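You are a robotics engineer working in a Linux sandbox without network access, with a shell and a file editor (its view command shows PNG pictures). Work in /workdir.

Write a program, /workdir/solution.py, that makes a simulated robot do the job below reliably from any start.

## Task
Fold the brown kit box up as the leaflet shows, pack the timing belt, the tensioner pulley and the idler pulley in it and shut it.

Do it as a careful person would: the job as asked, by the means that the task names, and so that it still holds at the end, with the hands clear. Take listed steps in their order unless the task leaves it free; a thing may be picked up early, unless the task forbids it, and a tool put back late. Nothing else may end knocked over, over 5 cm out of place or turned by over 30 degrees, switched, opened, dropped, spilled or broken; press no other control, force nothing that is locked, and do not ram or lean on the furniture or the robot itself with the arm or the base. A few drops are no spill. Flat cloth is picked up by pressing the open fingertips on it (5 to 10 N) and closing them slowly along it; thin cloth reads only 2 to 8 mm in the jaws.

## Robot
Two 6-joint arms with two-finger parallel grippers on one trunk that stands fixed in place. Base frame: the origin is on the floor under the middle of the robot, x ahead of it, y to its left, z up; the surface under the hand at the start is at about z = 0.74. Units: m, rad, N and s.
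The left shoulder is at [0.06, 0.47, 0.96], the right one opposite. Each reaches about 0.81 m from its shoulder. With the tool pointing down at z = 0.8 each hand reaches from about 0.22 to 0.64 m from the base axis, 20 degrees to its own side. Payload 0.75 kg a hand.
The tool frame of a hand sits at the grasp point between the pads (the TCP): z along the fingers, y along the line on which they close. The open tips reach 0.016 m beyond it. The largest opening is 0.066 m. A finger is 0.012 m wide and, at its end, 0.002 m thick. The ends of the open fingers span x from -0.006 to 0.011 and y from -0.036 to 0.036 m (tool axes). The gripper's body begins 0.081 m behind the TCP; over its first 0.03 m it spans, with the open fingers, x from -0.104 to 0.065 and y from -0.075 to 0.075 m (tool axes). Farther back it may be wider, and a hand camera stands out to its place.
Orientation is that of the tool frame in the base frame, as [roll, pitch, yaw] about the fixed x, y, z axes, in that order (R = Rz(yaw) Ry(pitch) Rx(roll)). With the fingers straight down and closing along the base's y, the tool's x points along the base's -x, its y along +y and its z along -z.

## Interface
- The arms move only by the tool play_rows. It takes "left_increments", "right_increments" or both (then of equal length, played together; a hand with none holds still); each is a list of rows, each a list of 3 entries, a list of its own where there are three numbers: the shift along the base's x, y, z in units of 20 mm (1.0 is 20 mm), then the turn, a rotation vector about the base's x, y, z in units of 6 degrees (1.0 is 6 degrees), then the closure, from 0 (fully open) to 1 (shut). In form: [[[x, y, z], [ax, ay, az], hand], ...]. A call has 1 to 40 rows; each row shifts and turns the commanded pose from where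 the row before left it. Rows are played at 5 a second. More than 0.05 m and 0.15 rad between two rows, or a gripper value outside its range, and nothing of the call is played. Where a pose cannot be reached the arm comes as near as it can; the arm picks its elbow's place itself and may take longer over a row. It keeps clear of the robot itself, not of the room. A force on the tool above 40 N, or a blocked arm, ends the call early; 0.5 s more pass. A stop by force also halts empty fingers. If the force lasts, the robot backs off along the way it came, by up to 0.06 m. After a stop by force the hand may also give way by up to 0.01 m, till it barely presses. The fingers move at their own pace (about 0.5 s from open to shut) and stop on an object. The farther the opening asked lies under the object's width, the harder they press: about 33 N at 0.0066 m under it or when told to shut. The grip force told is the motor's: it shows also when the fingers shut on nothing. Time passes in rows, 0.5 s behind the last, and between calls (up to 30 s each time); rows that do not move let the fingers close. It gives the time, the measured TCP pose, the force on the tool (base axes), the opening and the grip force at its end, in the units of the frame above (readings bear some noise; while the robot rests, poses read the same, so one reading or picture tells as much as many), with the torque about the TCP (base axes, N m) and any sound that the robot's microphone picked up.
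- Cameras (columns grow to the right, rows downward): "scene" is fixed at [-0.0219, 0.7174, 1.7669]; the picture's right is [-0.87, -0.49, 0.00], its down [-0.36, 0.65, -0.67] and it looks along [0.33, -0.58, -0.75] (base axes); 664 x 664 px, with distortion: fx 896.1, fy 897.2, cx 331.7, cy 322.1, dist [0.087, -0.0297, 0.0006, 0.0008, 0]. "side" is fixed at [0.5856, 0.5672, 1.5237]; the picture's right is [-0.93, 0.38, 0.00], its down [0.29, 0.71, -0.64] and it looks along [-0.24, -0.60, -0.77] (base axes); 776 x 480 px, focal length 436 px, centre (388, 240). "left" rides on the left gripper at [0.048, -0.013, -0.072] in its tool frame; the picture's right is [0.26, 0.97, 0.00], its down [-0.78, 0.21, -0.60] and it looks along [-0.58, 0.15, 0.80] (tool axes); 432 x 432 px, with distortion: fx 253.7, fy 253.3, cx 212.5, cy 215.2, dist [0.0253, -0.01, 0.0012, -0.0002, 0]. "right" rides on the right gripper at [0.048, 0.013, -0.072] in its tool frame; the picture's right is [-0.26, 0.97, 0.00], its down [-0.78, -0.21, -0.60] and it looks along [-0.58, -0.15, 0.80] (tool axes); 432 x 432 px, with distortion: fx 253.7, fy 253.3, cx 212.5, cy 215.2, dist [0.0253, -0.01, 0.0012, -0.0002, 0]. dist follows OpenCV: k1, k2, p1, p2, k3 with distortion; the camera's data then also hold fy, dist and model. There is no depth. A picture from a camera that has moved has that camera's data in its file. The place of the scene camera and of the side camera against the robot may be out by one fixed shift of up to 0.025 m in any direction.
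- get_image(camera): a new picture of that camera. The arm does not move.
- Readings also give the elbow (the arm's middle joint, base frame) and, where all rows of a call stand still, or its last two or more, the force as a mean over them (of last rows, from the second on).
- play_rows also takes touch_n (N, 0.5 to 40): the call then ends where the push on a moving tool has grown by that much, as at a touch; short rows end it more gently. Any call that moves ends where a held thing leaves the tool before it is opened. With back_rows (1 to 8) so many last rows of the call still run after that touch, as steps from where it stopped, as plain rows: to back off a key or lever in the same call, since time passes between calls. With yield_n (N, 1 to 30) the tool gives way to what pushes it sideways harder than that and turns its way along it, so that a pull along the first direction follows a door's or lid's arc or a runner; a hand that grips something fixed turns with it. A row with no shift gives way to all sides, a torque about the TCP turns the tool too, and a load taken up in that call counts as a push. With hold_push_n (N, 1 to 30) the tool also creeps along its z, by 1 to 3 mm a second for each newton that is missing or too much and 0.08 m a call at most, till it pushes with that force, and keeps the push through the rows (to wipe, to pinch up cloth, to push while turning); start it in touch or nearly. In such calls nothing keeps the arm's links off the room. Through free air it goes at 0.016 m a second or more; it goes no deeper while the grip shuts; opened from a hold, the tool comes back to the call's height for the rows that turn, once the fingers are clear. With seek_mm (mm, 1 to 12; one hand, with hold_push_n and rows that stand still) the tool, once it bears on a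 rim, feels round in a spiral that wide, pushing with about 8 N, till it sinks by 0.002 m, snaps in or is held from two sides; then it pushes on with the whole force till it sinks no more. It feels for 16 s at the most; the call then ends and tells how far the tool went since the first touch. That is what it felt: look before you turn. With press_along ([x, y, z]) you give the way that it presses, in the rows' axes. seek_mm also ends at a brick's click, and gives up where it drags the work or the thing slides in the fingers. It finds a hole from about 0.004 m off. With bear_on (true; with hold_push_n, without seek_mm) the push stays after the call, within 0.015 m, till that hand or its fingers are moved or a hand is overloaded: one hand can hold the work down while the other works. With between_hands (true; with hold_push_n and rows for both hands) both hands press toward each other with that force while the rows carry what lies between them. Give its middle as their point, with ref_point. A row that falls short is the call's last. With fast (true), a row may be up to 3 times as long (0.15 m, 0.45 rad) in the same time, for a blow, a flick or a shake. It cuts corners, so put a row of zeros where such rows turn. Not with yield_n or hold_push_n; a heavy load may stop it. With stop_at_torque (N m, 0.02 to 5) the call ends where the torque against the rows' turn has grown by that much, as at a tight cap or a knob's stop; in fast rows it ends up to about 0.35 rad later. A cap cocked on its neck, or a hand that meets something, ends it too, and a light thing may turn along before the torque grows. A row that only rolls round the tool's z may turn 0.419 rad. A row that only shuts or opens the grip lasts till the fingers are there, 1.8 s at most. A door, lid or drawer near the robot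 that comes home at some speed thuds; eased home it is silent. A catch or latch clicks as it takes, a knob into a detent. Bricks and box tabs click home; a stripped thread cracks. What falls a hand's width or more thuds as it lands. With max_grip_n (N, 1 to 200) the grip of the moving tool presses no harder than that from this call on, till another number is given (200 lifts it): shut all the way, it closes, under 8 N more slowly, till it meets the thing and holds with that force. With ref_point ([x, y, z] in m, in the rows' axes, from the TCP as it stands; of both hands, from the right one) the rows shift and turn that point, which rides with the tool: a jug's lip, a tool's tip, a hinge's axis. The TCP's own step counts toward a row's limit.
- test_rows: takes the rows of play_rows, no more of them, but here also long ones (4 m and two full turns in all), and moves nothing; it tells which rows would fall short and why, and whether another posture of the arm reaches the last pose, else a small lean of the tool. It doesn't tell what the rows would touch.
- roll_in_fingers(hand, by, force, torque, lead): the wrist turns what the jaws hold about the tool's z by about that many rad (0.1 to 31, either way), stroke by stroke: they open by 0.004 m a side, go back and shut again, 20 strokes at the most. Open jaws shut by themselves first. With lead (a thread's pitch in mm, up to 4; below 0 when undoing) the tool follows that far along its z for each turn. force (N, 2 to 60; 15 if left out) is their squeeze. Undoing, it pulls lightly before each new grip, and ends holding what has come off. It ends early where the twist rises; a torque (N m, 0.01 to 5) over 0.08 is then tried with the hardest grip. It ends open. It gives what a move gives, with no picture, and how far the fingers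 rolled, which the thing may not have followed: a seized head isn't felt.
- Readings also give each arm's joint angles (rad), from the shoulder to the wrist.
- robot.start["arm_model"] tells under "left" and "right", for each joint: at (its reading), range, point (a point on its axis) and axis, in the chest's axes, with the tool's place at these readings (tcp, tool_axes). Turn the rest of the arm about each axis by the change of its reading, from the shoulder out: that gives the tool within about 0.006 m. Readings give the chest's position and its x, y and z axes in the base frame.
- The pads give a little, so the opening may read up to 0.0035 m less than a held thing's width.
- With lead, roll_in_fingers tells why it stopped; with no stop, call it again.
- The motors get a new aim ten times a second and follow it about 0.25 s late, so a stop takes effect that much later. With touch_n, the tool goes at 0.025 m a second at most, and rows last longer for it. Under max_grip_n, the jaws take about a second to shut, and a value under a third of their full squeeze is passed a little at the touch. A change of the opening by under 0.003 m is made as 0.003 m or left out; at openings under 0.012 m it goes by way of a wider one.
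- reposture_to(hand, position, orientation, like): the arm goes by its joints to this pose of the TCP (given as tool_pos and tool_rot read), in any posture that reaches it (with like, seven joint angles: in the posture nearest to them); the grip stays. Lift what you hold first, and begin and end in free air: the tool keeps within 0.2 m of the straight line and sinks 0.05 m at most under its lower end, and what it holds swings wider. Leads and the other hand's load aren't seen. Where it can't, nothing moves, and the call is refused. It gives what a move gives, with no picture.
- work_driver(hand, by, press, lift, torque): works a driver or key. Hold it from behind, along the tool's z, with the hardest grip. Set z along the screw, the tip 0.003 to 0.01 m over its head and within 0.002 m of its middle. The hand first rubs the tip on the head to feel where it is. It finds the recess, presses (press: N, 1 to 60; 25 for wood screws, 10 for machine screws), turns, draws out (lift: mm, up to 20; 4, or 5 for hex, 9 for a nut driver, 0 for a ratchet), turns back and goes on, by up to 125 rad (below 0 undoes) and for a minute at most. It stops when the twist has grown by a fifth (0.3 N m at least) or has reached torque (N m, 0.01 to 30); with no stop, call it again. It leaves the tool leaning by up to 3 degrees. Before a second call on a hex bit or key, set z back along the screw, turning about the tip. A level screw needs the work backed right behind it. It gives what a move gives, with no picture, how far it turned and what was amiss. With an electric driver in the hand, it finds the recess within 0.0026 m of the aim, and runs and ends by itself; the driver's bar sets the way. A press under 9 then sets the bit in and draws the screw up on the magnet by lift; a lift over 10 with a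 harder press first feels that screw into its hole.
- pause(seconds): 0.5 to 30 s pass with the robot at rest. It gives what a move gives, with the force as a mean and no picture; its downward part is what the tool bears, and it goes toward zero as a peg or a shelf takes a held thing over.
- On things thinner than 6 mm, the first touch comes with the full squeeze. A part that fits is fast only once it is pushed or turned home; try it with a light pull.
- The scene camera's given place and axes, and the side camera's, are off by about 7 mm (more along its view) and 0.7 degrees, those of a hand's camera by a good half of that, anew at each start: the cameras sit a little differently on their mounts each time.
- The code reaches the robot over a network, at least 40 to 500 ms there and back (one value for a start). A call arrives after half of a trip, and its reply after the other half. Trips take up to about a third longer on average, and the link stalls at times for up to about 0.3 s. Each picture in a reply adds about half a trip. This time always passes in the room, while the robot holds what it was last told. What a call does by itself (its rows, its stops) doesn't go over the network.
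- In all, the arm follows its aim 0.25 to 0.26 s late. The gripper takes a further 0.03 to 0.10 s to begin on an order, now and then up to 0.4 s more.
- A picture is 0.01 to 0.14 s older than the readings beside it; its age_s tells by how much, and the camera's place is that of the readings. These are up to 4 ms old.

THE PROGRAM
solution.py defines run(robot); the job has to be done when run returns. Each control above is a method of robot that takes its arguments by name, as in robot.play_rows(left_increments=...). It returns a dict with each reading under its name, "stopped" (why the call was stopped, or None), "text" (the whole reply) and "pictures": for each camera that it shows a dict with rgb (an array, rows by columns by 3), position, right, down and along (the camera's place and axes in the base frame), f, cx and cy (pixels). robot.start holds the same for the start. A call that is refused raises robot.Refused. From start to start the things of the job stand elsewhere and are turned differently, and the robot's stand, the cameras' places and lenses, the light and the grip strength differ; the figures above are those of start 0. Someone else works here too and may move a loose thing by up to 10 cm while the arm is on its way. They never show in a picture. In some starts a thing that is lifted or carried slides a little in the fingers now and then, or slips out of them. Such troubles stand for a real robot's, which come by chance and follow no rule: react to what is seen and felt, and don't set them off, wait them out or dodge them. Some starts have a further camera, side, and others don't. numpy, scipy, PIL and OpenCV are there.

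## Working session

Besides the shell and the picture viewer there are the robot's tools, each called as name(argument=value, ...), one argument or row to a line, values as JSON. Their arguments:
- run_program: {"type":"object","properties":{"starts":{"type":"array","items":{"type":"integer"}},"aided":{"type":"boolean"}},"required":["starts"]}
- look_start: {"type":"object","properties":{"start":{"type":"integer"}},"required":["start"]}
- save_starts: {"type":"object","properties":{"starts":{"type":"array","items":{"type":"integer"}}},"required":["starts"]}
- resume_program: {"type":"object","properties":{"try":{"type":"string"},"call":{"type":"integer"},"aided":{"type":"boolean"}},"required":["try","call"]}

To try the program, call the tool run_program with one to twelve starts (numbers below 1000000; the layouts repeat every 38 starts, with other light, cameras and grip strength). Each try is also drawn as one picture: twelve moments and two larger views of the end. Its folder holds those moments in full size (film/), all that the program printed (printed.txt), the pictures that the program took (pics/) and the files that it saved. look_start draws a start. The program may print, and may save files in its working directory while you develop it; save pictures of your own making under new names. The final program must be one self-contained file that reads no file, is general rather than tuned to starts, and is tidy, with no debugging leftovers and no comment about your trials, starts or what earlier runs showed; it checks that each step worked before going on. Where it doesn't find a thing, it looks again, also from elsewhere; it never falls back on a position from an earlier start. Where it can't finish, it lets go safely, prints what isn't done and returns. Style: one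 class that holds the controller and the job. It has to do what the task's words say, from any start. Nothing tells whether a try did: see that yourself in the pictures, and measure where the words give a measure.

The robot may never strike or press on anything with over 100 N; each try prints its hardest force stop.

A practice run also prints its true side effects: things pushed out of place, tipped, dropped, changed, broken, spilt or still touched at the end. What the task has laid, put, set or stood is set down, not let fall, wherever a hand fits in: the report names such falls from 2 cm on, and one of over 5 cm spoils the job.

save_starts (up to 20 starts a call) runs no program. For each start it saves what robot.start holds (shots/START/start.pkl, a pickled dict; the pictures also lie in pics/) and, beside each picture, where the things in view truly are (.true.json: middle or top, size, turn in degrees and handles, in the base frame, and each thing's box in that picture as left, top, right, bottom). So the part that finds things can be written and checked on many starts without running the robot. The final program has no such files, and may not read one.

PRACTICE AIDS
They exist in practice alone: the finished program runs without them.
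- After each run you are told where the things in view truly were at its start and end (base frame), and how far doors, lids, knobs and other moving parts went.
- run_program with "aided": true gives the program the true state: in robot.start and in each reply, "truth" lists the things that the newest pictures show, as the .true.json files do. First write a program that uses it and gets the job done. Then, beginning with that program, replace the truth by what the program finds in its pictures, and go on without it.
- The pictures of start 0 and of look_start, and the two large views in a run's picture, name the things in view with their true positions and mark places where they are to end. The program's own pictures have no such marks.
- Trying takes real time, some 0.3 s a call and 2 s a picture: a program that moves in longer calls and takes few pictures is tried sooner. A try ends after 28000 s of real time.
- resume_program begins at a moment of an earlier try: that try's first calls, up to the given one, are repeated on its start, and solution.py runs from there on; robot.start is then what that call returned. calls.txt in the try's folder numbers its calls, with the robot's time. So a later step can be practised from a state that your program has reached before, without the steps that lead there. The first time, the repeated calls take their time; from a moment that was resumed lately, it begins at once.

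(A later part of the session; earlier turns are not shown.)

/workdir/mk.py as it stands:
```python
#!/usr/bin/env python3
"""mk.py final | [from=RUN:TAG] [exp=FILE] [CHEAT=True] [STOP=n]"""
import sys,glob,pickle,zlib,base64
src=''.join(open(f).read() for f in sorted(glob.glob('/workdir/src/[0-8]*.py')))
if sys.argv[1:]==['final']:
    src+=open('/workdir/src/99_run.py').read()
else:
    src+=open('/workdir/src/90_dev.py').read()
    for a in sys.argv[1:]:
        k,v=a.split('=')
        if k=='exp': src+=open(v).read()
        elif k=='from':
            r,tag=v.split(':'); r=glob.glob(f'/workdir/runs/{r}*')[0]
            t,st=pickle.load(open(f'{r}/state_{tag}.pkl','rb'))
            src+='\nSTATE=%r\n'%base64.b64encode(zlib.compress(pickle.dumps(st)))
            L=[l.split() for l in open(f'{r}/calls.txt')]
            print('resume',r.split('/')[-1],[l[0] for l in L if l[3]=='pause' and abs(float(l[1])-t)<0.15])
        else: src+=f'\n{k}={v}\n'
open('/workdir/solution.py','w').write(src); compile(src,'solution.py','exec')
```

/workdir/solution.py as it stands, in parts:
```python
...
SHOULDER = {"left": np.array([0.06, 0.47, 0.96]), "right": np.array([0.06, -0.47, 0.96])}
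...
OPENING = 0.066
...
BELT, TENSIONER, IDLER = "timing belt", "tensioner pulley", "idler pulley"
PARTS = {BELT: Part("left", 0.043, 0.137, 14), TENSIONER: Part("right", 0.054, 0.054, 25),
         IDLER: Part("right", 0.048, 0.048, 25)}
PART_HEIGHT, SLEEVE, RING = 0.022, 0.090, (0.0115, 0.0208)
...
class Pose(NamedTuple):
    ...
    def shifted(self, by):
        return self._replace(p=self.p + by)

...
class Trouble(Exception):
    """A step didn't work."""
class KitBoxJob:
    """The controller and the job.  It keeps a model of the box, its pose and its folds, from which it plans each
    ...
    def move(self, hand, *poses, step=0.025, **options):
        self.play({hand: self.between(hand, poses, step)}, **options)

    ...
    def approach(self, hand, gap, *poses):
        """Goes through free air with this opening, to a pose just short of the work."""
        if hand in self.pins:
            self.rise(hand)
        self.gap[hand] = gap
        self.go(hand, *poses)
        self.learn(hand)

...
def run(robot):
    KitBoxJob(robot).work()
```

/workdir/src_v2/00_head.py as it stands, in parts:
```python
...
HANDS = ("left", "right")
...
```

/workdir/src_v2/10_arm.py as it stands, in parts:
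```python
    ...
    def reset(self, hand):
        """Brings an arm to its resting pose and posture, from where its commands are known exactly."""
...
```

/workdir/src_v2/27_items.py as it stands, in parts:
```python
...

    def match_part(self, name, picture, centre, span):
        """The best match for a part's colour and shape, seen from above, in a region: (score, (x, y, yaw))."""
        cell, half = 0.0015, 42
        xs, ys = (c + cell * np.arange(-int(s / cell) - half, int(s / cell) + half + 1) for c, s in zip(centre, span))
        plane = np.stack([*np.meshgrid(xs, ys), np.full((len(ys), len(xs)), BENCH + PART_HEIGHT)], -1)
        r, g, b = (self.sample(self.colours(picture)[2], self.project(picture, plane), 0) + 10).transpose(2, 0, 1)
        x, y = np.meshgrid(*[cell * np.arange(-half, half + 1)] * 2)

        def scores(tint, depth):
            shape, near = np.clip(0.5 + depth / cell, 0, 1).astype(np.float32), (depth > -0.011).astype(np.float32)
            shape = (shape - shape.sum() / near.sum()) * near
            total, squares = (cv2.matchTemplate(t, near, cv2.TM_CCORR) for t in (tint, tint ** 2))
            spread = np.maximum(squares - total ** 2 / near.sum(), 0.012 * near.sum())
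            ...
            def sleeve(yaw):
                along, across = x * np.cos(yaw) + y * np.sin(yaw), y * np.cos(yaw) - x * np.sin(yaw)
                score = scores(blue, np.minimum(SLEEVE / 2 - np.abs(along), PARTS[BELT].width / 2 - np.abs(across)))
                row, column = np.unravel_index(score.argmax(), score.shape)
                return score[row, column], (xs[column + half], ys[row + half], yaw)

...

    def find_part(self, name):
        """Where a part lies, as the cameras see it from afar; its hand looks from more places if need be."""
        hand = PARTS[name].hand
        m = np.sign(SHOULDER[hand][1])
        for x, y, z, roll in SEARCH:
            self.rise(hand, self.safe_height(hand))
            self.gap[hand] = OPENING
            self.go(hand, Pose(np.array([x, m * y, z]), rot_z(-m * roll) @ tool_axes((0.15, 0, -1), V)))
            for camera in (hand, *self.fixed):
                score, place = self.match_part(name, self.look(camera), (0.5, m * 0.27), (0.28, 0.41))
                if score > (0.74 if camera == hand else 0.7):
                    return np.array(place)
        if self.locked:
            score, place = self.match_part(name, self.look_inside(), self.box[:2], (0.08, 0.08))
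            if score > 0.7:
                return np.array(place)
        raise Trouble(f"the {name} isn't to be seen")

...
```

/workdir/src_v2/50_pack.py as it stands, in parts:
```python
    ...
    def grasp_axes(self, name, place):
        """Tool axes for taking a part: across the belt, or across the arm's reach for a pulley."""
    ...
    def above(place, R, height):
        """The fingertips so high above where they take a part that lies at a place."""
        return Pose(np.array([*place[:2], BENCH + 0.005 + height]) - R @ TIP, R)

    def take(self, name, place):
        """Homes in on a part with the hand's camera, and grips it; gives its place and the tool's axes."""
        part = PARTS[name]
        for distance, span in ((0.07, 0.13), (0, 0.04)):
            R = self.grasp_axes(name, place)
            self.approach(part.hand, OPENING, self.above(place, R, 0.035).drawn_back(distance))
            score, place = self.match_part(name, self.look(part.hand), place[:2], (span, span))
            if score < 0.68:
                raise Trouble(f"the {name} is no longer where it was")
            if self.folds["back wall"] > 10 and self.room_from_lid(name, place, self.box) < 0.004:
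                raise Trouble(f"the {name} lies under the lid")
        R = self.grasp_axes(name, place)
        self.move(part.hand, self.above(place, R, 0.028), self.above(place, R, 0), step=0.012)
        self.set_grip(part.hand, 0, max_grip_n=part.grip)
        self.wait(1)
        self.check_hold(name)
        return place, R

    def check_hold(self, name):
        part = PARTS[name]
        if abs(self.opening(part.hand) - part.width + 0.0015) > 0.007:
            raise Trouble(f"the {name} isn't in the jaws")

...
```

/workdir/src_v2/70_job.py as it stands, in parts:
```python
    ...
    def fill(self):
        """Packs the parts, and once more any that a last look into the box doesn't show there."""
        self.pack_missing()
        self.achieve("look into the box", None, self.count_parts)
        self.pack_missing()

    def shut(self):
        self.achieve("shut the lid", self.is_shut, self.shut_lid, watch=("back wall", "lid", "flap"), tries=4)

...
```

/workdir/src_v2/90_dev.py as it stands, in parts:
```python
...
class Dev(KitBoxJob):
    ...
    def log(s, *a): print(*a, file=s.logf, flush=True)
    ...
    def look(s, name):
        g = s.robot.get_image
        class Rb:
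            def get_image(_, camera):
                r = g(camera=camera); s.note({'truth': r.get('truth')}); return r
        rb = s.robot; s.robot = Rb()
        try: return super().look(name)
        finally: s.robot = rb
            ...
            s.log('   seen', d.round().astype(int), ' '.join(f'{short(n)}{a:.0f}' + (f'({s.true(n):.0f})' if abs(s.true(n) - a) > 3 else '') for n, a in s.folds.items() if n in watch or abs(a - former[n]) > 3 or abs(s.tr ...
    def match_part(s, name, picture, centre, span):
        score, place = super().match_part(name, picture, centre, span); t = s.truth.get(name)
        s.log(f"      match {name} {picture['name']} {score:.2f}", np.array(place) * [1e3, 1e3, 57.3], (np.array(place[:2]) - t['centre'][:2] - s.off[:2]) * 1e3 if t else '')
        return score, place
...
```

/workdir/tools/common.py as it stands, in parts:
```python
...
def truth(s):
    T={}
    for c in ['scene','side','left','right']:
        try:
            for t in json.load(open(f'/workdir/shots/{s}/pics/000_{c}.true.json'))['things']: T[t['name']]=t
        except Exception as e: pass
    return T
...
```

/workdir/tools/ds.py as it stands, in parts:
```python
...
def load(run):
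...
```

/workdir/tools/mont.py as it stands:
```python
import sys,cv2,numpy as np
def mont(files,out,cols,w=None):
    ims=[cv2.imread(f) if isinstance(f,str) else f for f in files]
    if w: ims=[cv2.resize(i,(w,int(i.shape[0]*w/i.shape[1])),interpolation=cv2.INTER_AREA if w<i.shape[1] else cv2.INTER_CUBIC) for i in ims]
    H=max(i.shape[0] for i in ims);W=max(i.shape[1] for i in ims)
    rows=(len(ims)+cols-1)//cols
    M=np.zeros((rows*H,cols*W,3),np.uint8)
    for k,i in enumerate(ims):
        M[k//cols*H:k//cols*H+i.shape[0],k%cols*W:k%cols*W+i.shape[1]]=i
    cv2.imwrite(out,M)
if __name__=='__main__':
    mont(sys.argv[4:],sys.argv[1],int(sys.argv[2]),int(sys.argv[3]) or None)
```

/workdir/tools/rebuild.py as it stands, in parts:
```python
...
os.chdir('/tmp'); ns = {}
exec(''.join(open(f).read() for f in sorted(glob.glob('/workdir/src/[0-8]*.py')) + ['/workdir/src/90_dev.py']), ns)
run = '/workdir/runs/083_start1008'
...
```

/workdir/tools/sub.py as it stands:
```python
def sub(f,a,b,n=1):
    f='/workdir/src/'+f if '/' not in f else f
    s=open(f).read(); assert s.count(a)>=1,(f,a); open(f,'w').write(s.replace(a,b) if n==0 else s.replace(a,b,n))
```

```bash
cd /workdir && PYTHONPATH=tools python3 - <<'EOF'
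from sub import sub
sub('27_items.py', '''    def match_part(self, name, picture, centre, span):
        """The best match for a part's colour and shape, seen from above, in a region: (score, (x, y, yaw))."""
        cell, half = 0.0015, 42
''', '''    def match_part(self, name, picture, centre, span, on_edge=False):
        """The best match for a part's colour and shape, seen from above, in a region: (score, (x, y, yaw))."""
        cell, half = 0.0015, 42
        width, height = (PARTS[name].width, PART_HEIGHT)[::-1 if on_edge else 1]
''')
sub('27_items.py', 'BENCH + PART_HEIGHT)]', 'BENCH + height)]')
sub('27_items.py', 'PARTS[BELT].width / 2 - np.abs(across)', 'width / 2 - np.abs(across)')
EOF
./mk.py final
cat > /tmp/edge.py <<'EOF'
import sys, json, glob, numpy as np, cv2
from PIL import Image
sys.path.insert(0,'/workdir')
import solution as S
j=S.KitBoxJob.__new__(S.KitBoxJob); j.errors={'x':np.zeros(6)}
def pic(f):
    shot=json.load(open(f[:-4]+'.json')); rgb=np.array(Image.open(f).convert('RGB'))
    lens = np.array([[shot["f"], 0, shot["cx"]], [0, shot.get("fy", shot["f"]), shot["cy"]], [0, 0, 1]])
    d = np.zeros(5) if shot.get("dist") is None else np.array(shot["dist"], float)
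    return dict(name='x', lens=lens, rgb=cv2.undistort(rgb, lens, d), position=np.array(shot["position"]), axes=np.column_stack([shot["right"], shot["down"], shot["along"]]))
def show(f,c=(0.45,0.42),span=(0.2,0.16)):
    p=pic(f); a=j.match_part(S.BELT,p,c,span); b=j.match_part(S.BELT,p,c,span,True)
    return a,b,f"{f.split('/')[-3]}/{f.split('/')[-1]} z{p['position'][2]:.3f} flat {a[0]:.2f} {np.round(np.array(a[1])*[1e3,1e3,57.3])} edge {b[0]:.2f} {np.round(np.array(b[1])*[1e3,1e3,57.3])}"
if __name__=='__main__':
    for n in '453_left 455_left 457_left 479_left 480_scene 476_side 482_left 501_left 520_left 672_left'.split():
        print(show(f'/workdir/runs/098_start1020/pics/{n}.png')[2])
    for r in sorted(glob.glob('/workdir/runs/098*')+glob.glob('/workdir/runs/083*')):
        for f in sorted(glob.glob(r+'/pics/*_left.png')):
            s=json.load(open(f[:-4]+'.json'))
            if s['position'][2]<0.97 and s['position'][1]>0.3 and '1020' not in r:
                a,b,t=show(f)
                if max(a[0],b[0])>0.6 and b[0]>a[0]-0.22: print(t)
EOF
python3 /tmp/edge.py
```

```text
098_start1020/453_left.png z1.067 flat 0.98 [393. 405. -44.] edge 0.62 [382. 397. -44.]
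098_start1020/455_left.png z0.940 flat 0.97 [398. 410. -44.] edge 0.58 [388. 406. -44.]
098_start1020/457_left.png z0.871 flat 0.93 [396. 416. -42.] edge 0.56 [387. 420. -52.]
098_start1020/479_left.png z1.066 flat 0.53 [378. 378. -42.] edge 0.77 [372. 382. -34.]
098_start1020/480_scene.png z1.521 flat 0.78 [376. 391. -26.] edge 0.71 [376. 400. -38.]
098_start1020/476_side.png z1.593 flat 0.20 [318. 430. -90.] edge 0.33 [348. 423. -42.]
098_start1020/482_left.png z0.941 flat 0.60 [375. 388. -18.] edge 0.97 [370. 388. -30.]
098_start1020/501_left.png z0.941 flat 0.60 [375. 388. -18.] edge 0.97 [370. 388. -30.]
098_start1020/520_left.png z0.939 flat 0.60 [375. 388. -18.] edge 0.97 [370. 388. -30.]
098_start1020/672_left.png z0.939 flat 0.60 [375. 388. -18.] edge 0.97 [370. 388. -30.]
```

```bash
cd /workdir && PYTHONPATH=tools python3 - <<'EOF'
from sub import sub
sub('27_items.py', '''    def find_part(self, name):''', '''    def sight_part(self, name, picture, centre, span):
        """The best match for a part as it lies or, the belt after a fall, stands on edge: (score, place, on edge)."""
        return max((*self.match_part(name, picture, centre, span, edge), edge) for edge in {False, name == BELT})

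    def find_part(self, name):''')
sub('27_items.py', 'score, place = self.match_part(name, self.look(camera), (0.5', 'score, place, _ = self.sight_part(name, self.look(camera), (0.5')
sub('50_pack.py', 'score, place = self.match_part(name, self.look(part.hand), place[:2], (span, span))', 'score, place, on_edge = self.sight_part(name, self.look(part.hand), place[:2], (span, span))')
sub('50_pack.py', '''                raise Trouble(f"the {name} lies under the lid")
''', '''                raise Trouble(f"the {name} lies under the lid")
            if on_edge:
                self.lay_flat(name, place)
                raise Trouble(f"the {name} stood on its edge")
''')
sub('50_pack.py', '''    def check_hold(self, name):''', '''    def lay_flat(self, name, place):
        """Tips a part that stands on edge over with one finger of the open jaws, toward where there is room."""
        hand, R = PARTS[name].hand, self.grasp_axes(name, place)
        way = R[:, 1] * np.sign(R[:2, 1] @ (SHOULDER[hand][:2] + [0.4, 0] - place[:2]))
        astride = self.above(place, R, 0.028)
        self.approach(hand, OPENING, self.above(place, R, 0.055))
        self.move(hand, astride, astride.shifted(0.015 * way), step=0.012)
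        self.move(hand, astride.shifted(0.048 * way), step=0.004)

    def check_hold(self, name):''')
sub('90_dev.py', '''    def match_part(s, name, picture, centre, span):
        score, place = super().match_part(name, picture, centre, span); t = s.truth.get(name)
        s.log(f"      match {name} {picture['name']} {score:.2f}"''', '''    def match_part(s, name, picture, centre, span, e=False):
        score, place = super().match_part(name, picture, centre, span, e); t = s.truth.get(name)
        s.log(f"      match {name} {'EDGE' * e} {picture['name']} {score:.2f} {t and t['centre'][2]}"''')
EOF
./mk.py final; awk 'length>120' solution.py; cat tools/rebuild.py; ls runs/083_start1008; cat /tmp/exp_shut.py
```

```text
"""rebuild the dev state of a final-build try from its pictures -> runs/RUN/state_x.pkl"""
import sys, json, glob, pickle, os, numpy as np, cv2
from PIL import Image
from scipy.spatial.transform import Rotation
os.chdir('/tmp'); ns = {}
exec(''.join(open(f).read() for f in sorted(glob.glob('/workdir/src/[0-8]*.py')) + ['/workdir/src/90_dev.py']), ns)
run = '/workdir/runs/083_start1008'
tool = {'left': ([0.3895, 0.2418, 1.0365], [3.11, 0.271, 1.489]), 'right': ([0.3741, -0.1468, 0.9533], [-3.096, 0.201, -1.492])}
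ref = {'left': 549, 'right': 548}
def cam(n):
    f = glob.glob(f'{run}/pics/{n:03d}_*.json')[0]; j = json.load(open(f)); j['rgb'] = np.array(Image.open(f[:-4] + 'png').convert('RGB'))
    return f.split('_')[-1][:-5], j, np.array(j['position']), np.column_stack([j['right'], j['down'], j['along']])
rel = {}
for h, (p, r) in tool.items():
    R = Rotation.from_euler('xyz', r).as_matrix(); _, j, cp, cR = cam(ref[h]); rel[h] = R.T @ (cp - p), R.T @ cR; print(h, rel[h][0] * 1e3)
class Rb:
    Refused = KeyError; start = {'pictures': {'scene': 0, 'side': 0}}
s = ns['Dev'](Rb())
def pic(n):
    name, j, cp, cR = cam(n)
    if name in rel:
        R = cR @ rel[name][1].T; s.reading[name + '_tool_pos'] = cp - R @ rel[name][0]; s.reading[name + '_tool_rot'] = Rotation.from_matrix(R).as_euler('xyz')
    s.robot.get_image = lambda camera: {'pictures': {name: j}}
    return ns['KitBoxJob'].look(s, name)
for ids in ([6, 7, 10, 12, 15, 18, 20, 23, 29, 31, 34, 37, 39, 42], [137, 138, 140, 142, 145, 147, 149, 152, 155, 158, 160, 162, 165, 167]):
    P = [pic(n) for n in ids]; s.find_blank(P); s.sightings.append((s.box, P)); s.calibrate(); print(s.box * [1e3, 1e3, 57.3])
print({k: v * 1e3 for k, v in s.errors.items()})
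s.box = np.array([0.4, 0.007, np.radians(-2.7)])
s.folds.update(ns['ROLLED']); s.locked.update(ns['ROLLED'])
s.folds.update({'back wall': 38, 'lid': 7, 'flap': 64, ('back ear', -1): 86, ('back ear', 1): 88, ('wing', -1): 92, ('wing', 1): 92})
for ids in ([539, 540, 541, 542], [548, 549, 550, 551]):
    ns['KitBoxJob'].fit_box(s, [pic(n) for n in ids], dict(s.folds), (), ()); print(s.box * [1e3, 1e3, 57.3], {k: round(v) for k, v in s.folds.items()})
s.packed = set(ns['PARTS']); s.off = np.r_[s.box[:2] - [0.4, 0.007], 0]
pickle.dump((0, s.state()), open(f'{run}/state_x.pkl', 'wb'))
calls.txt
film
film.png
pics
printed.txt
solution.py
state_x.pkl

def experiment(s):
    for h in HANDS: s.reset(h)
    s.overlook()
    s.achieve("shut the lid", s.is_shut, s.shut_lid, watch=("back wall", "lid", "flap"), tries=TRIES)
TRIES = 6
```

```bash
cd /workdir && ls runs/098_start1020/pics | grep png | head -62 | tr '\n' ' '
```

```text
000_left.png 000_right.png 000_scene.png 000_side.png 006_scene.png 007_side.png 009_right.png 012_right.png 014_right.png 017_right.png 019_right.png 022_right.png 026_left.png 029_left.png 031_left.png 034_left.png 036_left.png 039_left.png 043_scene.png 046_right.png 047_left.png 048_scene.png 049_side.png 051_left.png 054_right.png 055_scene.png 057_right.png 060_right.png 062_right.png 076_right.png 078_right.png 092_right.png 094_left.png 095_scene.png 096_side.png 105_right.png 106_left.png 107_scene.png 108_side.png 112_scene.png 113_side.png 115_right.png 118_right.png 120_right.png 122_right.png 125_right.png 127_right.png 131_left.png 133_left.png 135_left.png 138_left.png 140_left.png 142_left.png 146_scene.png 148_right.png 149_left.png 150_scene.png 151_side.png 167_right.png 168_scene.png 169_side.png 179_right.png 
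```

```bash
cd /workdir && python3 - <<'EOF'
s=open('tools/rebuild.py').read()
s=s.replace("class Rb:","run = '/workdir/runs/098_start1020'\nclass Rb:")
s=s.replace("([6, 7, 10, 12, 15, 18, 20, 23, 29, 31, 34, 37, 39, 42], [137, 138, 140, 142, 145, 147, 149, 152, 155, 158, 160, 162, 165, 167])","([6,7,9,12,14,17,19,22,26,29,31,34,36,39],[112,113,115,118,120,122,125,127,131,133,135,138,140,142])")
s=s.replace("[0.4, 0.007, np.radians(-2.7)]","[0.391, 0.004, np.radians(-3)]").replace("([539, 540, 541, 542], [548, 549, 550, 551])","([447,448,449,450],[473,474,475,476])").replace("s.packed = set(ns['PARTS']); s.off = np.r_[s.box[:2] - [0.4, 0.007], 0]","s.off = np.r_[s.box[:2] - [0.391, 0.004], 0]")
open('/tmp/rebuild2.py','w').write(s)
EOF
python3 /tmp/rebuild2.py
cat > /tmp/exp_edge.py <<'EOF'

def experiment(s):
    for h in HANDS: s.reset(h)
    s.fill(); s.shut()
EOF
./mk.py from=098_start1020:x exp=/tmp/exp_edge.py
```

```text
left [ 47.9 -13.1 -72.4]
right [ 48.5  13.8 -72.6]
[440.3 -89.6   4.3]
[425.8 -78.8   1.5]
{'left': array([  4.6,  -4.6,  -6.8,   6.6,   0.9,  -3.3,  -2.6,  -0. ,  -3.8,  57.2,   5.1, -33.5,   0.9,   1.7,  -2.7]), 'right': array([ -5.2,  -0.7,   2.5,  -4.4,   2.5,  -0.2,   1.6,   6.4,  -7.7,  47.9, -79.6,  -1.1,  -0.8,  -1.8,   0.1]), 'scene': array([ -9.6,  -0.6, -10.3,  -2.7,   4.2,  28.7]), 'side': array([  0. ,  10.1, -14.8,  -1.5, -12.2,  12.2])}
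[399.3  13.   -1.8] {'base': 0, 'front wall': 90, 'wall top': 81, 'inner wall': 98, 'back wall': 40, 'lid': 4, 'flap': 65, ('side', -1): 90, ('front ear', -1): 90, ('back ear', -1): 84, ('wing', -1): 97, ('side', 1): 90, ('front ear', 1): 90, ('back ear', 1): 90, ('wing', 1): 94}
[399.3  12.5  -1.8] {'base': 0, 'front wall': 90, 'wall top': 81, 'inner wall': 98, 'back wall': 41, 'lid': 3, 'flap': 64, ('side', -1): 90, ('front ear', -1): 90, ('back ear', -1): 84, ('wing', -1): 96, ('side', 1): 90, ('front ear', 1): 90, ('back ear', 1): 90, ('wing', 1): 95}
resume 098_start1020 []
```

resume_program(
  try="098_start1020",
  call=425,
  aided=true,
)

```text
start 1020: the program ran to its end; ended at 1303 s after 173 calls; force stops 0; side effects: none; picture: runs/099_start1020/film.png
truly, at the start (base frame, m): brown kit box middle [0.432, -0.096, 0.741], turned 4.0 degrees; timing belt middle [0.392, 0.415, 0.751], turned 135.0 degrees; brown kit box inside top [0.432, -0.094, 0.743], turned 4.0 degrees; tensioner pulley middle [0.693, -0.211, 0.751], turned -9.0 degrees; idler pulley middle [0.418, -0.334, 0.751], turned -78.0 degrees; brown kit box left front ear middle [0.319, -0.221, 0.741], turned to -0.0 degrees (shut 90.0, open 0.0); brown kit box inner wall middle [0.442, -0.266, 0.741], turned to 0.0 degrees (shut 90.0, open 0.0); brown kit box wall top middle [0.441, -0.239, 0.741], turned to -0.0 degrees (shut 90.0, open 0.0); brown kit box front wall middle [0.439, -0.212, 0.741], turned to -0.0 degrees (shut 90.0, open 0.0); brown kit box left lid wing middle [0.307, 0.126, 0.741], turned to 0.0 degrees (shut 90.0, open 0.0); brown kit box left back ear middle [0.304, 0.011, 0.741], turned to 0.0 degrees (shut 90.0, open 0.0); brown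 kit box lid middle [0.418, 0.13, 0.741], turned to 0.0 degrees (shut 90.0, open 0.0); brown kit box back wall middle [0.425, 0.019, 0.741], turned to -0.0 degrees (shut 90.0, open 0.0); brown kit box left side middle [0.311, -0.104, 0.741], turned to 0.0 degrees (shut 90.0, open 0.0); brown kit box right front ear middle [0.559, -0.206, 0.741], turned to -0.0 degrees (shut 90.0, open 0.0); brown kit box lid flap middle [0.411, 0.235, 0.741], turned to 0.0 degrees (shut 90.0, open 0.0)
truly, at the end (base frame, m): brown kit box middle [0.391, -0.004, 0.741], turned -3.0 degrees; brown kit box wall top middle [0.387, -0.092, 0.79], turned to 80.7 degrees (shut 90.0, open 0.0); brown kit box front wall middle [0.387, -0.095, 0.766], turned to 89.5 degrees (shut 90.0, open 0.0); brown kit box inner wall middle [0.387, -0.088, 0.767], turned to 98.3 degrees (shut 90.0, open 0.0); brown kit box lid flap middle [0.387, -0.085, 0.766], turned to 88.6 degrees (shut 90.0, open 0.0); brown kit box lid middle [0.391, 0.001, 0.788], turned to 91.6 degrees (shut 90.0, open 0.0); brown kit box left lid wing middle [0.301, 0.003, 0.769], turned to 93.6 degrees (shut 90.0, open 0.0); brown kit box left side middle [0.295, 0.001, 0.766], turned to 90.0 degrees (shut 90.0, open 0.0); brown kit box right lid wing middle [0.482, -0.006, 0.769], turned to 92.6 degrees (shut 90.0, open 0.0); brown kit box right side middle [0.488, -0.009, 0.766], turned to 89.3 degrees (shut 90.0, open 0.0); brown kit box back wall middle [0.396, 0.088, 0.766], turned to 89.6 degrees (shut 90.0, open 0.0); box leaflet middle [0.742, 0.123, 0.873], turned -97.0 degrees
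truly, parts that move: brown kit box left front ear turns from 90 (shut) to 0 (open) degrees: -0 at the start, -75.7 to 140.3 on the way, 89.6 at the end; brown kit box inner wall turns from 90 (shut) to 0 (open) degrees: 0 at the start, 0 to 109.1 on the way, 98.3 at the end; brown kit box wall top turns from 90 (shut) to 0 (open) degrees: -0 at the start, -0 to 97.9 on the way, 80.7 at the end; brown kit box front wall turns from 90 (shut) to 0 (open) degrees: -0 at the start, -0 to 90.5 on the way, 89.5 at the end; brown kit box left lid wing turns from 90 (shut) to 0 (open) degrees: 0 at the start, 0 to 160.9 on the way, 93.6 at the end; brown kit box left back ear turns from 90 (shut) to 0 (open) degrees: 0 at the start, -75.7 to 147.8 on the way, 89.6 at the end; brown kit box lid turns from 90 (shut) to 0 (open) degrees: 0 at the start, -1.1 to 91.6 on the way, 91.6 at the end; brown kit box back wall turns from 90 (shut) to 0 (open) degrees: -0 at the start, -0.7 to 90.6 on the way, 89.6 at the end
Trouble on the way to pack the timing belt: the timing belt stood on its edge.
steps 5
```

```bash
cd /workdir && grep -n "match\|lay_flat\|TROUBLE\|take:\|>>" runs/099_start1020/log.txt | cut -c1-170 | head -40; ls runs/099_start1020/pics | grep png | head -30 | tr '\n' ' '
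```

```text
2:      match timing belt  left 0.54 0.761 [380. 396. -42.] [ 4.7 -4.5]
3:      match timing belt EDGE left 0.76 0.761 [381.5 391.5 -32. ] [ 6.2 -9. ]
10:      match timing belt  left 0.54 0.761 [380. 399. -48.] [ 4.7 -1.5]
11:      match timing belt EDGE left 0.77 0.761 [377.  394.5 -32. ] [ 1.7 -6. ]
12:      .take:1345 B[-38.6 422.1 109.4] e[ 0.1  0.1 -0.6] F[0 0 3] g66.0 | box [-1  0] -1 fw90 wt81 iw98 bw38 lid6 flap64 beN86 wN94 feF90 beF91 wF93
13:      match timing belt  left 0.58 0.761 [374. 399. -18.] [-1.3 -1.5]
14:      match timing belt EDGE left 0.98 0.761 [369.5 399.  -30. ] [-5.8 -1.5]
15:      .lay_flat:1366 B[-46.1 426.2  59.7] e[ 0.2 -0.1 -0.3] F[0 0 2] g66.0 | box [-1  0] -1 fw90 wt81 iw98 bw38 lid6 flap64 sN90 beN86 wN94 beF91 wF93
16:      .lay_flat:1367 B[-39.4 440.8  31.6] e[-0.1  1.4 -1.4] F[-4  0  2] g66.0 | box [-1  0] -1 fw90 wt81 iw98 bw38 lid6 flap64 beN86 wN94 feF90 beF91 wF93
17:      .lay_flat:1368 B[-24.4 469.   31.6] e[-0.6  0.5 -1.4] F[-3  0  1] g66.0 | box [-1  0] -1 fw90 wt81 iw98 bw38 lid6 flap64 beN86 wN94 beF91 wF93
18:   TROUBLE the timing belt stood on its edge ['pack:1489', 'set_aside:1447', 'transfer:1378']
24:      match timing belt  left 0.94 0.751 [384.5 426.  -32. ] [-7.8 -1.5]
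25:      match timing belt EDGE left 0.64 0.751 [384.5 432.  -30. ] [-7.8  4.5]
32:      match timing belt  left 0.94 0.751 [384.5 426.  -32. ] [-7.8 -1.5]
33:      match timing belt EDGE left 0.64 0.751 [386.  430.5 -30. ] [-6.3  3. ]
34:      .take:1345 B[-28.2 414.6 110.1] e[0.6 0.4 0.1] F[ 0 -1  3] g66.0 | box [0 1] -1 wt81 bw38 lid6 flap64 sN90 beN86 wN94 sF89 beF91 wF93
35:      match timing belt  left 0.97 0.751 [386. 426. -30.] [-6.3 -1.5]
36:      match timing belt EDGE left 0.59 0.751 [375.5 421.5 -32. ] [-16.8  -6. ]
37:      .take:1345 B[-27.  414.   39.9] e[ 0.3 -0.3 -0.1] F[0 1 3] g66.0 | box [0 1] -1 wt81 bw38 lid6 flap64 sN90 beN86 wN94 sF89 beF91 wF93
38:      match timing belt  left 0.98 0.751 [384.5 427.5 -30. ] [-7.8 -0. ]
39:      match timing belt EDGE left 0.54 0.751 [380.  424.5 -42. ] [-12.3  -3. ]
40:      .take:1355 B[-29.1 416.2   4.8] e[-0.2  0.5 -0.2] F[ 0 -1  2] g66.0 | box [0 1] -1 wt81 bw38 lid6 flap64 sN90 beN86 wN94 sF89 beF91 wF93
41:      .take:1356 B[-30.  417.4   3.8] e[-1.1  1.6 -1.2] F[-1 -1  3] g40.9 | box [0 1] -1 wt81 bw38 lid6 flap64 sN90 beN86 wN94 sF89 beF91 wF93
47:      match timing belt  left 0.97 0.754 [401.5  47.5  -4. ] [ 0.2 -0.1]
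50:      match tensioner pulley  right 0.88 0.751 [ 581.  -406.5    0. ] [4.7 1. ]
51:      .take:1345 F[ 187.  -413.6  110.3] e[ 0.5 -0.9  0.7] F[-6 -1  1] g66.0 | box [0 1] -1 fw90 wt81 iw98 bw38 lid6 flap64 beN86 wN94 feF90 wF93
52:      match tensioner pulley  right 0.89 0.751 [ 582.5 -406.5    0. ] [6.2 1. ]
53:      .take:1345 F[ 195.  -413.1   40.6] e[-0.1 -1.6  0.6] F[1 0 2] g66.0 | box [0 1] -1 fw90 wt81 iw98 bw38 lid6 flap64 wN94 sF89 feF90 wF93
54:      match tensioner pulley  right 0.88 0.751 [ 582.5 -408.     0. ] [ 6.2 -0.5]
55:      .take:1355 F[ 194.3 -413.3    5.5] e[-1.  -0.2  0.5] F[1 0 1] g66.0 | box [0 1] -1 fw90 wt81 iw98 bw38 lid6 flap64 wN94 sF89 feF90 wF93
56:      .take:1356 F[ 192.3 -413.5    1.5] e[-2.8 -0.5 -3.5] F[1 0 3] g52.7 | box [0 1] -1 fw90 wt81 iw98 bw38 lid6 flap64 wN94 sF89 feF90 wF93
62:      match tensioner pulley  right 0.86 0.754 [356.9 -13.8   0. ] [-1.4 -2.3]
65:      match idler pulley  right 0.95 0.751 [ 420.5 -409.5    0. ] [ 6.2 -1. ]
66:      .take:1345 F[  24.5 -420.9  110.6] e[-1.7  0.2  1. ] F[0 1 1] g64.5 | box [0 1] -1 fw90 wt81 iw98 bw38 lid6 flap64 feN90 beN86 wN94 sF89 wF93
67:      match idler pulley  right 0.95 0.751 [ 420.5 -411.     0. ] [ 6.2 -2.5]
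68:      .take:1345 F[  35.1 -421.8   39. ] e[ 1.7 -0.7 -1. ] F[2 0 1] g64.5 | box [0 1] -1 fw90 wt81 iw98 bw38 lid6 flap64 feN90 beN86 wN94 sF89 wF93
69:      match idler pulley  right 0.89 0.751 [ 419. -411.    0.] [ 4.7 -2.5]
70:      .take:1355 F[  31.2 -420.5    5.3] e[-0.8  0.7  0.3] F[ 1 -1  2] g64.5 | box [0 1] -1 fw90 wt81 iw98 bw38 lid6 flap64 feN90 beN86 wN94 sF89 wF93
71:      .take:1356 F[  30.9 -420.1    4.9] e[-1.   1.1 -0.1] F[1 0 4] g46.8 | box [0 1] -1 fw90 wt81 iw98 bw38 lid6 flap64 feN90 beN86 wN94 sF89 wF93
77:      match idler pulley  right 0.91 0.754 [436.3 -17.8   0. ] [ 0.  -0.3]
486_left.png 495_right.png 496_left.png 497_scene.png 498_side.png 501_left.png 503_left.png 516_right.png 517_left.png 518_scene.png 519_side.png 522_left.png 531_right.png 532_left.png 533_scene.png 534_side.png 537_left.png 539_left.png 541_left.png 551_left.png 554_right.png 555_left.png 556_scene.png 557_side.png 561_right.png 563_right.png 565_right.png 575_right.png 579_right.png 580_left.png 
```

View /workdir/runs/099_start1020/film.png

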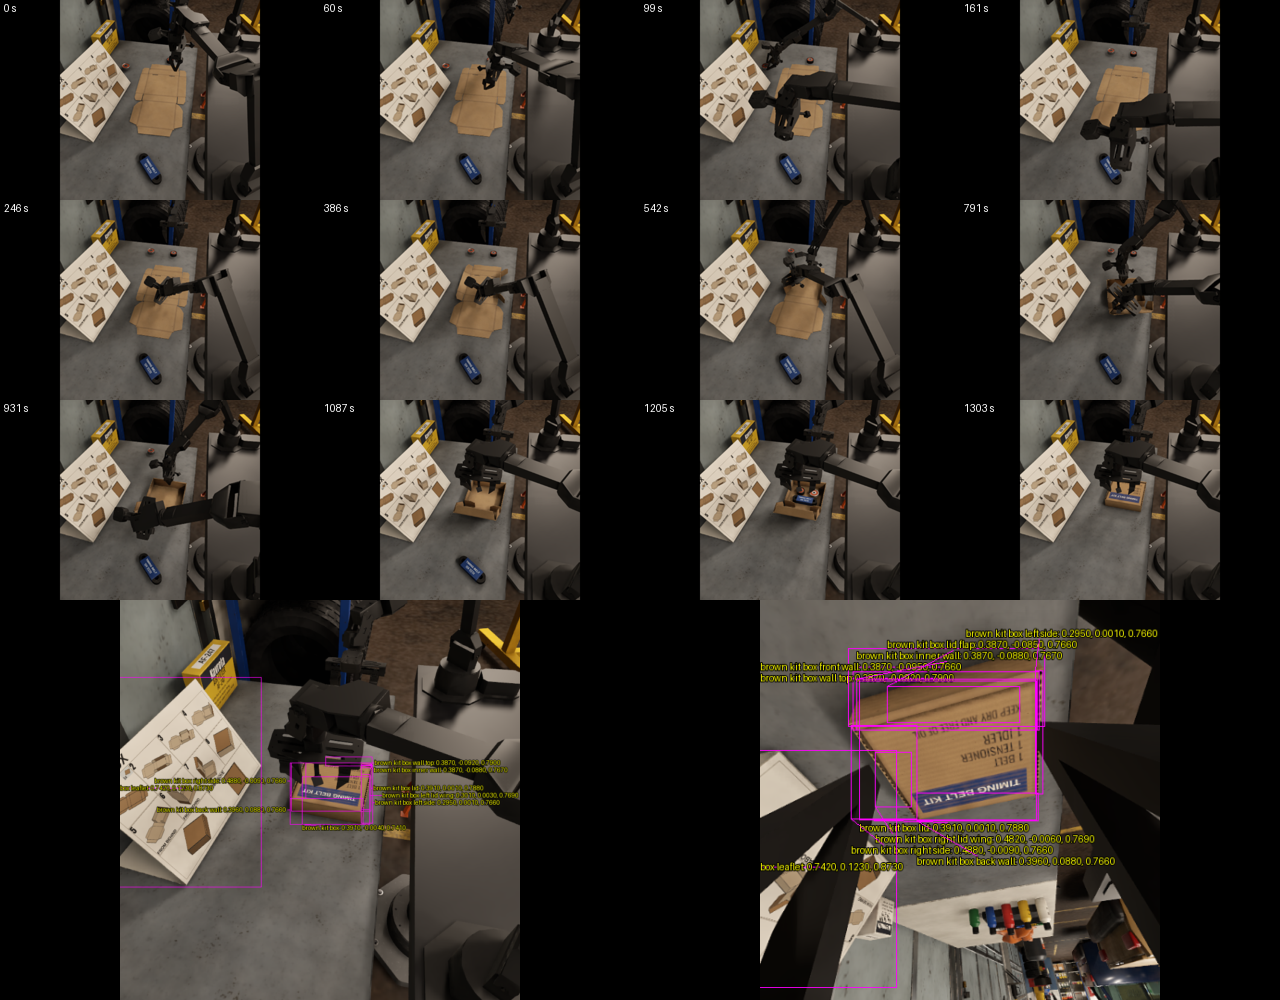

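```bash
cd /workdir && ./mk.py final && awk 'length>120' solution.py | wc -l && cp solution.py final_v3.py && rm -rf src_v3 && cp -r src src_v3 && grep -c -i "truth\|pickle\|imwrite" solution.py; tail -8 solution.py
cat > tools/inside.py <<'EOF'
import sys,glob,json,subprocess,numpy as np
fs=[]
for r in sorted(glob.glob(f'/workdir/runs/{sys.argv[1]}_*')):
    c=[]
    for f in sorted(glob.glob(r+'/pics/*_right.png')+glob.glob(r+'/pics/*_left.png')):
        s=json.load(open(f[:-4]+'.json')); p=s['position']
        if int(f.split('/')[-1][:3])>450 and abs(p[1])<0.14 and 0.95<p[2]<1.02 and s['along'][2]<-0.83: c.append(f)
    print(r.split('/')[-1],[x.split('/')[-1] for x in c]); fs+=c[-1:]
subprocess.run(['python3','/workdir/tools/mont.py','/workdir/v/a.png','4','360',*fs])
EOF
python3 tools/inside.py 098
```

```text
0
0
                self.let_go()
                print(f"Gave up: {trouble}. Not done: {'; '.join(name for name, _ in stages[done:])}.")
                return
        print("The box is folded, packed and shut.")


def run(robot):
    KitBoxJob(robot).work()
098_start1012 ['612_right.png']
098_start1013 ['542_right.png']
098_start1014 ['507_right.png']
098_start1015 ['510_right.png']
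098_start1016 ['504_left.png']
098_start1017 ['540_left.png']
098_start1018 ['551_right.png']
098_start1019 ['498_right.png']
098_start1020 []
098_start1021 ['573_right.png']
098_start1022 ['515_right.png']
098_start1023 ['541_left.png']
```

run_program(
  starts=[1024,1025,1026,1027,1028,1029,1030,1031,1032,1033,1034,1035],
  aided=false,
)

```text
start 1024: the program ran to its end; ended at 1156 s after 520 calls; force stops 0; side effects: none; picture: runs/100_start1024/film.png
truly, at the start (base frame, m): brown kit box middle [0.442, -0.122, 0.741], turned -8.0 degrees; timing belt middle [0.431, 0.331, 0.751], turned 157.0 degrees; brown kit box inside top [0.442, -0.12, 0.743], turned -8.0 degrees; tensioner pulley middle [0.429, -0.473, 0.751], turned -104.0 degrees; idler pulley middle [0.274, -0.435, 0.751], turned 135.0 degrees; brown kit box left back ear middle [0.337, 0.009, 0.741], turned to 0.0 degrees (shut 90.0, open 0.0); brown kit box inner wall middle [0.419, -0.29, 0.741], turned to 0.0 degrees (shut 90.0, open 0.0); brown kit box wall top middle [0.423, -0.263, 0.741], turned to -0.0 degrees (shut 90.0, open 0.0); brown kit box left side middle [0.322, -0.106, 0.741], turned to 0.0 degrees (shut 90.0, open 0.0); brown kit box front wall middle [0.426, -0.236, 0.741], turned to -0.0 degrees (shut 90.0, open 0.0); brown kit box left front ear middle [0.307, -0.222, 0.741], turned to -0.0 degrees (shut 90.0, open 0.0); brown kit box left lid wing middle [0.362, 0.121, 0.741], turned to 0.0 degrees (shut 90.0, open 0.0); brown kit box back wall middle [0.457, -0.007, 0.741], turned to -0.0 degrees (shut 90.0, open 0.0); brown kit box right front ear middle [0.545, -0.254, 0.741], turned to -0.0 degrees (shut 90.0, open 0.0); brown kit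 box lid middle [0.472, 0.103, 0.741], turned to 0.0 degrees (shut 90.0, open 0.0); brown kit box right side middle [0.561, -0.138, 0.741], turned to 0.0 degrees (shut 90.0, open 0.0)
truly, at the end (base frame, m): brown kit box wall top middle [0.397, -0.08, 0.79], turned to 81.6 degrees (shut 90.0, open 0.0); brown kit box front wall middle [0.397, -0.083, 0.766], turned to 89.5 degrees (shut 90.0, open 0.0); brown kit box inner wall middle [0.397, -0.076, 0.767], turned to 97.5 degrees (shut 90.0, open 0.0); brown kit box lid flap middle [0.397, -0.071, 0.765], turned to 85.5 degrees (shut 90.0, open 0.0); brown kit box lid middle [0.4, 0.016, 0.787], turned to 94.2 degrees (shut 90.0, open 0.0); brown kit box left lid wing middle [0.309, 0.017, 0.768], turned to 91.8 degrees (shut 90.0, open 0.0); brown kit box left side middle [0.304, 0.012, 0.766], turned to 90.3 degrees (shut 90.0, open 0.0); brown kit box right lid wing middle [0.492, 0.01, 0.768], turned to 90.3 degrees (shut 90.0, open 0.0); brown kit box right side middle [0.496, 0.005, 0.766], turned to 89.8 degrees (shut 90.0, open 0.0); brown kit box back wall middle [0.403, 0.101, 0.766], turned to 87.5 degrees (shut 90.0, open 0.0); box leaflet middle [0.749, -0.082, 0.873], turned -82.0 degrees
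truly, parts that move: brown kit box left back ear turns from 90 (shut) to 0 (open) degrees: 0 at the start, -73.6 to 148.4 on the way, 89.4 at the end; brown kit box inner wall turns from 90 (shut) to 0 (open) degrees: 0 at the start, 0 to 109.7 on the way, 97.5 at the end; brown kit box wall top turns from 90 (shut) to 0 (open) degrees: -0 at the start, -0 to 98.3 on the way, 81.6 at the end; brown kit box left side turns from 90 (shut) to 0 (open) degrees: 0 at the start, 0 to 159.3 on the way, 90.3 at the end; brown kit box front wall turns from 90 (shut) to 0 (open) degrees: -0 at the start, -0 to 90.5 on the way, 89.5 at the end; brown kit box left front ear turns from 90 (shut) to 0 (open) degrees: -0 at the start, -73.7 to 139.6 on the way, 89.6 at the end; brown kit box left lid wing turns from 90 (shut) to 0 (open) degrees: 0 at the start, 0 to 158 on the way, 91.8 at the end; brown kit box back wall turns from 90 (shut) to 0 (open) degrees: -0 at the start, -0.5 to 90.5 on the way, 87.5 at the end
The box is folded, packed and shut.

start 1025: the program ran to its end; ended at 1225 s after 586 calls; force stops 0; side effects: none; picture: runs/100_start1025/film.png
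truly, at the start (base frame, m): brown kit box middle [0.444, 0.036, 0.741], turned -9.0 degrees; timing belt middle [0.348, 0.41, 0.751], turned -119.0 degrees; brown kit box inside top [0.445, 0.037, 0.743], turned -9.0 degrees; tensioner pulley middle [0.687, -0.267, 0.751], turned -111.0 degrees; idler pulley middle [0.514, -0.337, 0.751], turned 130.0 degrees; brown kit box inner wall middle [0.417, -0.132, 0.741], turned to 0.0 degrees (shut 90.0, open 0.0); brown kit box wall top middle [0.421, -0.106, 0.741], turned to -0.0 degrees (shut 90.0, open 0.0); brown kit box front wall middle [0.426, -0.079, 0.741], turned to -0.0 degrees (shut 90.0, open 0.0); brown kit box left front ear middle [0.306, -0.061, 0.741], turned to -0.0 degrees (shut 90.0, open 0.0); brown kit box right front ear middle [0.544, -0.1, 0.741], turned to -0.0 degrees (shut 90.0, open 0.0); brown kit box left side middle [0.325, 0.055, 0.741], turned to 0.0 degrees (shut 90.0, open 0.0); brown kit box left back ear middle [0.344, 0.169, 0.741], turned to 0.0 degrees (shut 90.0, open 0.0); brown kit box right side middle [0.563, 0.016, 0.741], turned to 0.0 degrees (shut 90.0, open 0.0); brown kit box back wall middle [0.463, 0.15, 0.741], turned to -0.0 degrees (shut 90.0, open 0.0); brown kit box left lid wing middle [0.372, 0.28, 0.741], turned to 0.0 degrees (shut 90.0, open 0.0); brown kit box lid middle [0.481, 0.259, 0.741], turned to 0.0 degrees (shut 90.0, open 0.0)
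truly, at the end (base frame, m): brown kit box wall top middle [0.396, -0.085, 0.79], turned to 82.3 degrees (shut 90.0, open 0.0); brown kit box front wall middle [0.396, -0.088, 0.766], turned to 89.5 degrees (shut 90.0, open 0.0); brown kit box inner wall middle [0.396, -0.081, 0.767], turned to 96.8 degrees (shut 90.0, open 0.0); brown kit box lid middle [0.4, 0.008, 0.787], turned to 91.7 degrees (shut 90.0, open 0.0); brown kit box left lid wing middle [0.31, 0.01, 0.768], turned to 94.1 degrees (shut 90.0, open 0.0); brown kit box left side middle [0.304, 0.008, 0.766], turned to 90.3 degrees (shut 90.0, open 0.0); brown kit box right lid wing middle [0.492, 0.001, 0.768], turned to 91.0 degrees (shut 90.0, open 0.0); brown kit box right side middle [0.497, -0.001, 0.766], turned to 89.3 degrees (shut 90.0, open 0.0); brown kit box back wall middle [0.405, 0.095, 0.766], turned to 90.0 degrees (shut 90.0, open 0.0)
truly, parts that move: brown kit box inner wall turns from 90 (shut) to 0 (open) degrees: 0 at the start, 0 to 109.6 on the way, 96.8 at the end; brown kit box wall top turns from 90 (shut) to 0 (open) degrees: -0 at the start, -0 to 98.3 on the way, 82.3 at the end; brown kit box front wall turns from 90 (shut) to 0 (open) degrees: -0 at the start, -0 to 90.6 on the way, 89.5 at the end; brown kit box left front ear turns from 90 (shut) to 0 (open) degrees: -0 at the start, -76.9 to 140 on the way, 89.6 at the end; brown kit box right front ear turns from 90 (shut) to 0 (open) degrees: -0 at the start, -23.2 to 139.2 on the way, 89.6 at the end; brown kit box left side turns from 90 (shut) to 0 (open) degrees: 0 at the start, 0 to 160.3 on the way, 90.3 at the end; brown kit box left back ear turns from 90 (shut) to 0 (open) degrees: 0 at the start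, -76.9 to 147.6 on the way, 89.6 at the end; brown kit box right side turns from 90 (shut) to 0 (open) degrees: 0 at the start, 0 to 141.2 on the way, 89.3 at the end
Trouble on the way to clear the bench: the tensioner pulley isn't in the jaws.
Trouble on the way to clear the bench: the idler pulley is no longer where it was.
The box is folded, packed and shut.

start 1026: the program ran to its end; ended at 1145 s after 509 calls; force stops 0; side effects: none; picture: runs/100_start1026/film.png
truly, at the start (base frame, m): brown kit box middle [0.476, 0.014, 0.741], turned -170.0 degrees; timing belt middle [0.411, 0.346, 0.751], turned -13.0 degrees; brown kit box inside top [0.476, 0.013, 0.743], turned -170.0 degrees; tensioner pulley middle [0.405, -0.452, 0.751], turned 7.0 degrees; idler pulley middle [0.509, -0.429, 0.751], turned -142.0 degrees; brown kit box lid flap middle [0.536, -0.313, 0.741], turned to 0.0 degrees (shut 90.0, open 0.0); brown kit box right front ear middle [0.336, 0.108, 0.741], turned to -0.0 degrees (shut 90.0, open 0.0); brown kit box right lid wing middle [0.409, -0.231, 0.741], turned to 0.0 degrees (shut 90.0, open 0.0); brown kit box lid middle [0.517, -0.208, 0.741], turned to 0.0 degrees (shut 90.0, open 0.0); brown kit box front wall middle [0.455, 0.128, 0.741], turned to -0.0 degrees (shut 90.0, open 0.0); brown kit box wall top middle [0.45, 0.155, 0.741], turned to -0.0 degrees (shut 90.0, open 0.0); brown kit box inner wall middle [0.445, 0.182, 0.741], turned to 0.0 degrees (shut 90.0, open 0.0); brown kit box right side middle [0.357, -0.008, 0.741], turned to 0.0 degrees (shut 90.0, open 0.0); brown kit box left lid wing middle [0.627, -0.191, 0.741], turned to 0.0 degrees (shut 90.0, open 0.0); brown kit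 box right back ear middle [0.379, -0.121, 0.741], turned to 0.0 degrees (shut 90.0, open 0.0); brown kit box back wall middle [0.497, -0.1, 0.741], turned to -0.0 degrees (shut 90.0, open 0.0)
truly, at the end (base frame, m): brown kit box wall top middle [0.398, 0.085, 0.79], turned to 82.2 degrees (shut 90.0, open 0.0); brown kit box front wall middle [0.398, 0.089, 0.766], turned to 89.5 degrees (shut 90.0, open 0.0); brown kit box inner wall middle [0.398, 0.082, 0.767], turned to 96.9 degrees (shut 90.0, open 0.0); brown kit box lid flap middle [0.399, 0.077, 0.765], turned to 85.5 degrees (shut 90.0, open 0.0); brown kit box lid middle [0.401, -0.01, 0.787], turned to 94.2 degrees (shut 90.0, open 0.0); brown kit box right lid wing middle [0.311, -0.011, 0.768], turned to 94.7 degrees (shut 90.0, open 0.0); brown kit box right side middle [0.305, -0.006, 0.766], turned to 90.4 degrees (shut 90.0, open 0.0); brown kit box left lid wing middle [0.494, -0.004, 0.768], turned to 88.8 degrees (shut 90.0, open 0.0); brown kit box left side middle [0.498, 0.0, 0.766], turned to 89.9 degrees (shut 90.0, open 0.0); brown kit box back wall middle [0.404, -0.096, 0.766], turned to 87.5 degrees (shut 90.0, open 0.0); box leaflet middle [0.766, -0.056, 0.873], turned -81.0 degrees
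truly, parts that move: brown kit box lid flap turns from 90 (shut) to 0 (open) degrees: 0 at the start, -0.7 to 111.8 on the way, 85.5 at the end; brown kit box right front ear turns from 90 (shut) to 0 (open) degrees: -0 at the start, -76.1 to 139.8 on the way, 89.6 at the end; brown kit box right lid wing turns from 90 (shut) to 0 (open) degrees: 0 at the start, -0.3 to 159.8 on the way, 94.7 at the end; brown kit box lid turns from 90 (shut) to 0 (open) degrees: 0 at the start, -1.1 to 94.2 on the way, 94.2 at the end; brown kit box front wall turns from 90 (shut) to 0 (open) degrees: -0 at the start, -0 to 90.6 on the way, 89.5 at the end; brown kit box wall top turns from 90 (shut) to 0 (open) degrees: -0 at the start, -0 to 98.3 on the way, 82.2 at the end; brown kit box inner wall turns from 90 (shut) to 0 (open) degrees: 0 at the start, 0 to 109.1 on the way, 96.9 at the end; brown kit box right side turns from 90 (shut) to 0 (open) degrees: 0 at the start, 0 to 160 on the way, 90.4 at the end
The box is folded, packed and shut.

start 1027: the program ran to its end; ended at 1190 s after 526 calls; force stops 0; side effects: none; picture: runs/100_start1027/film.png
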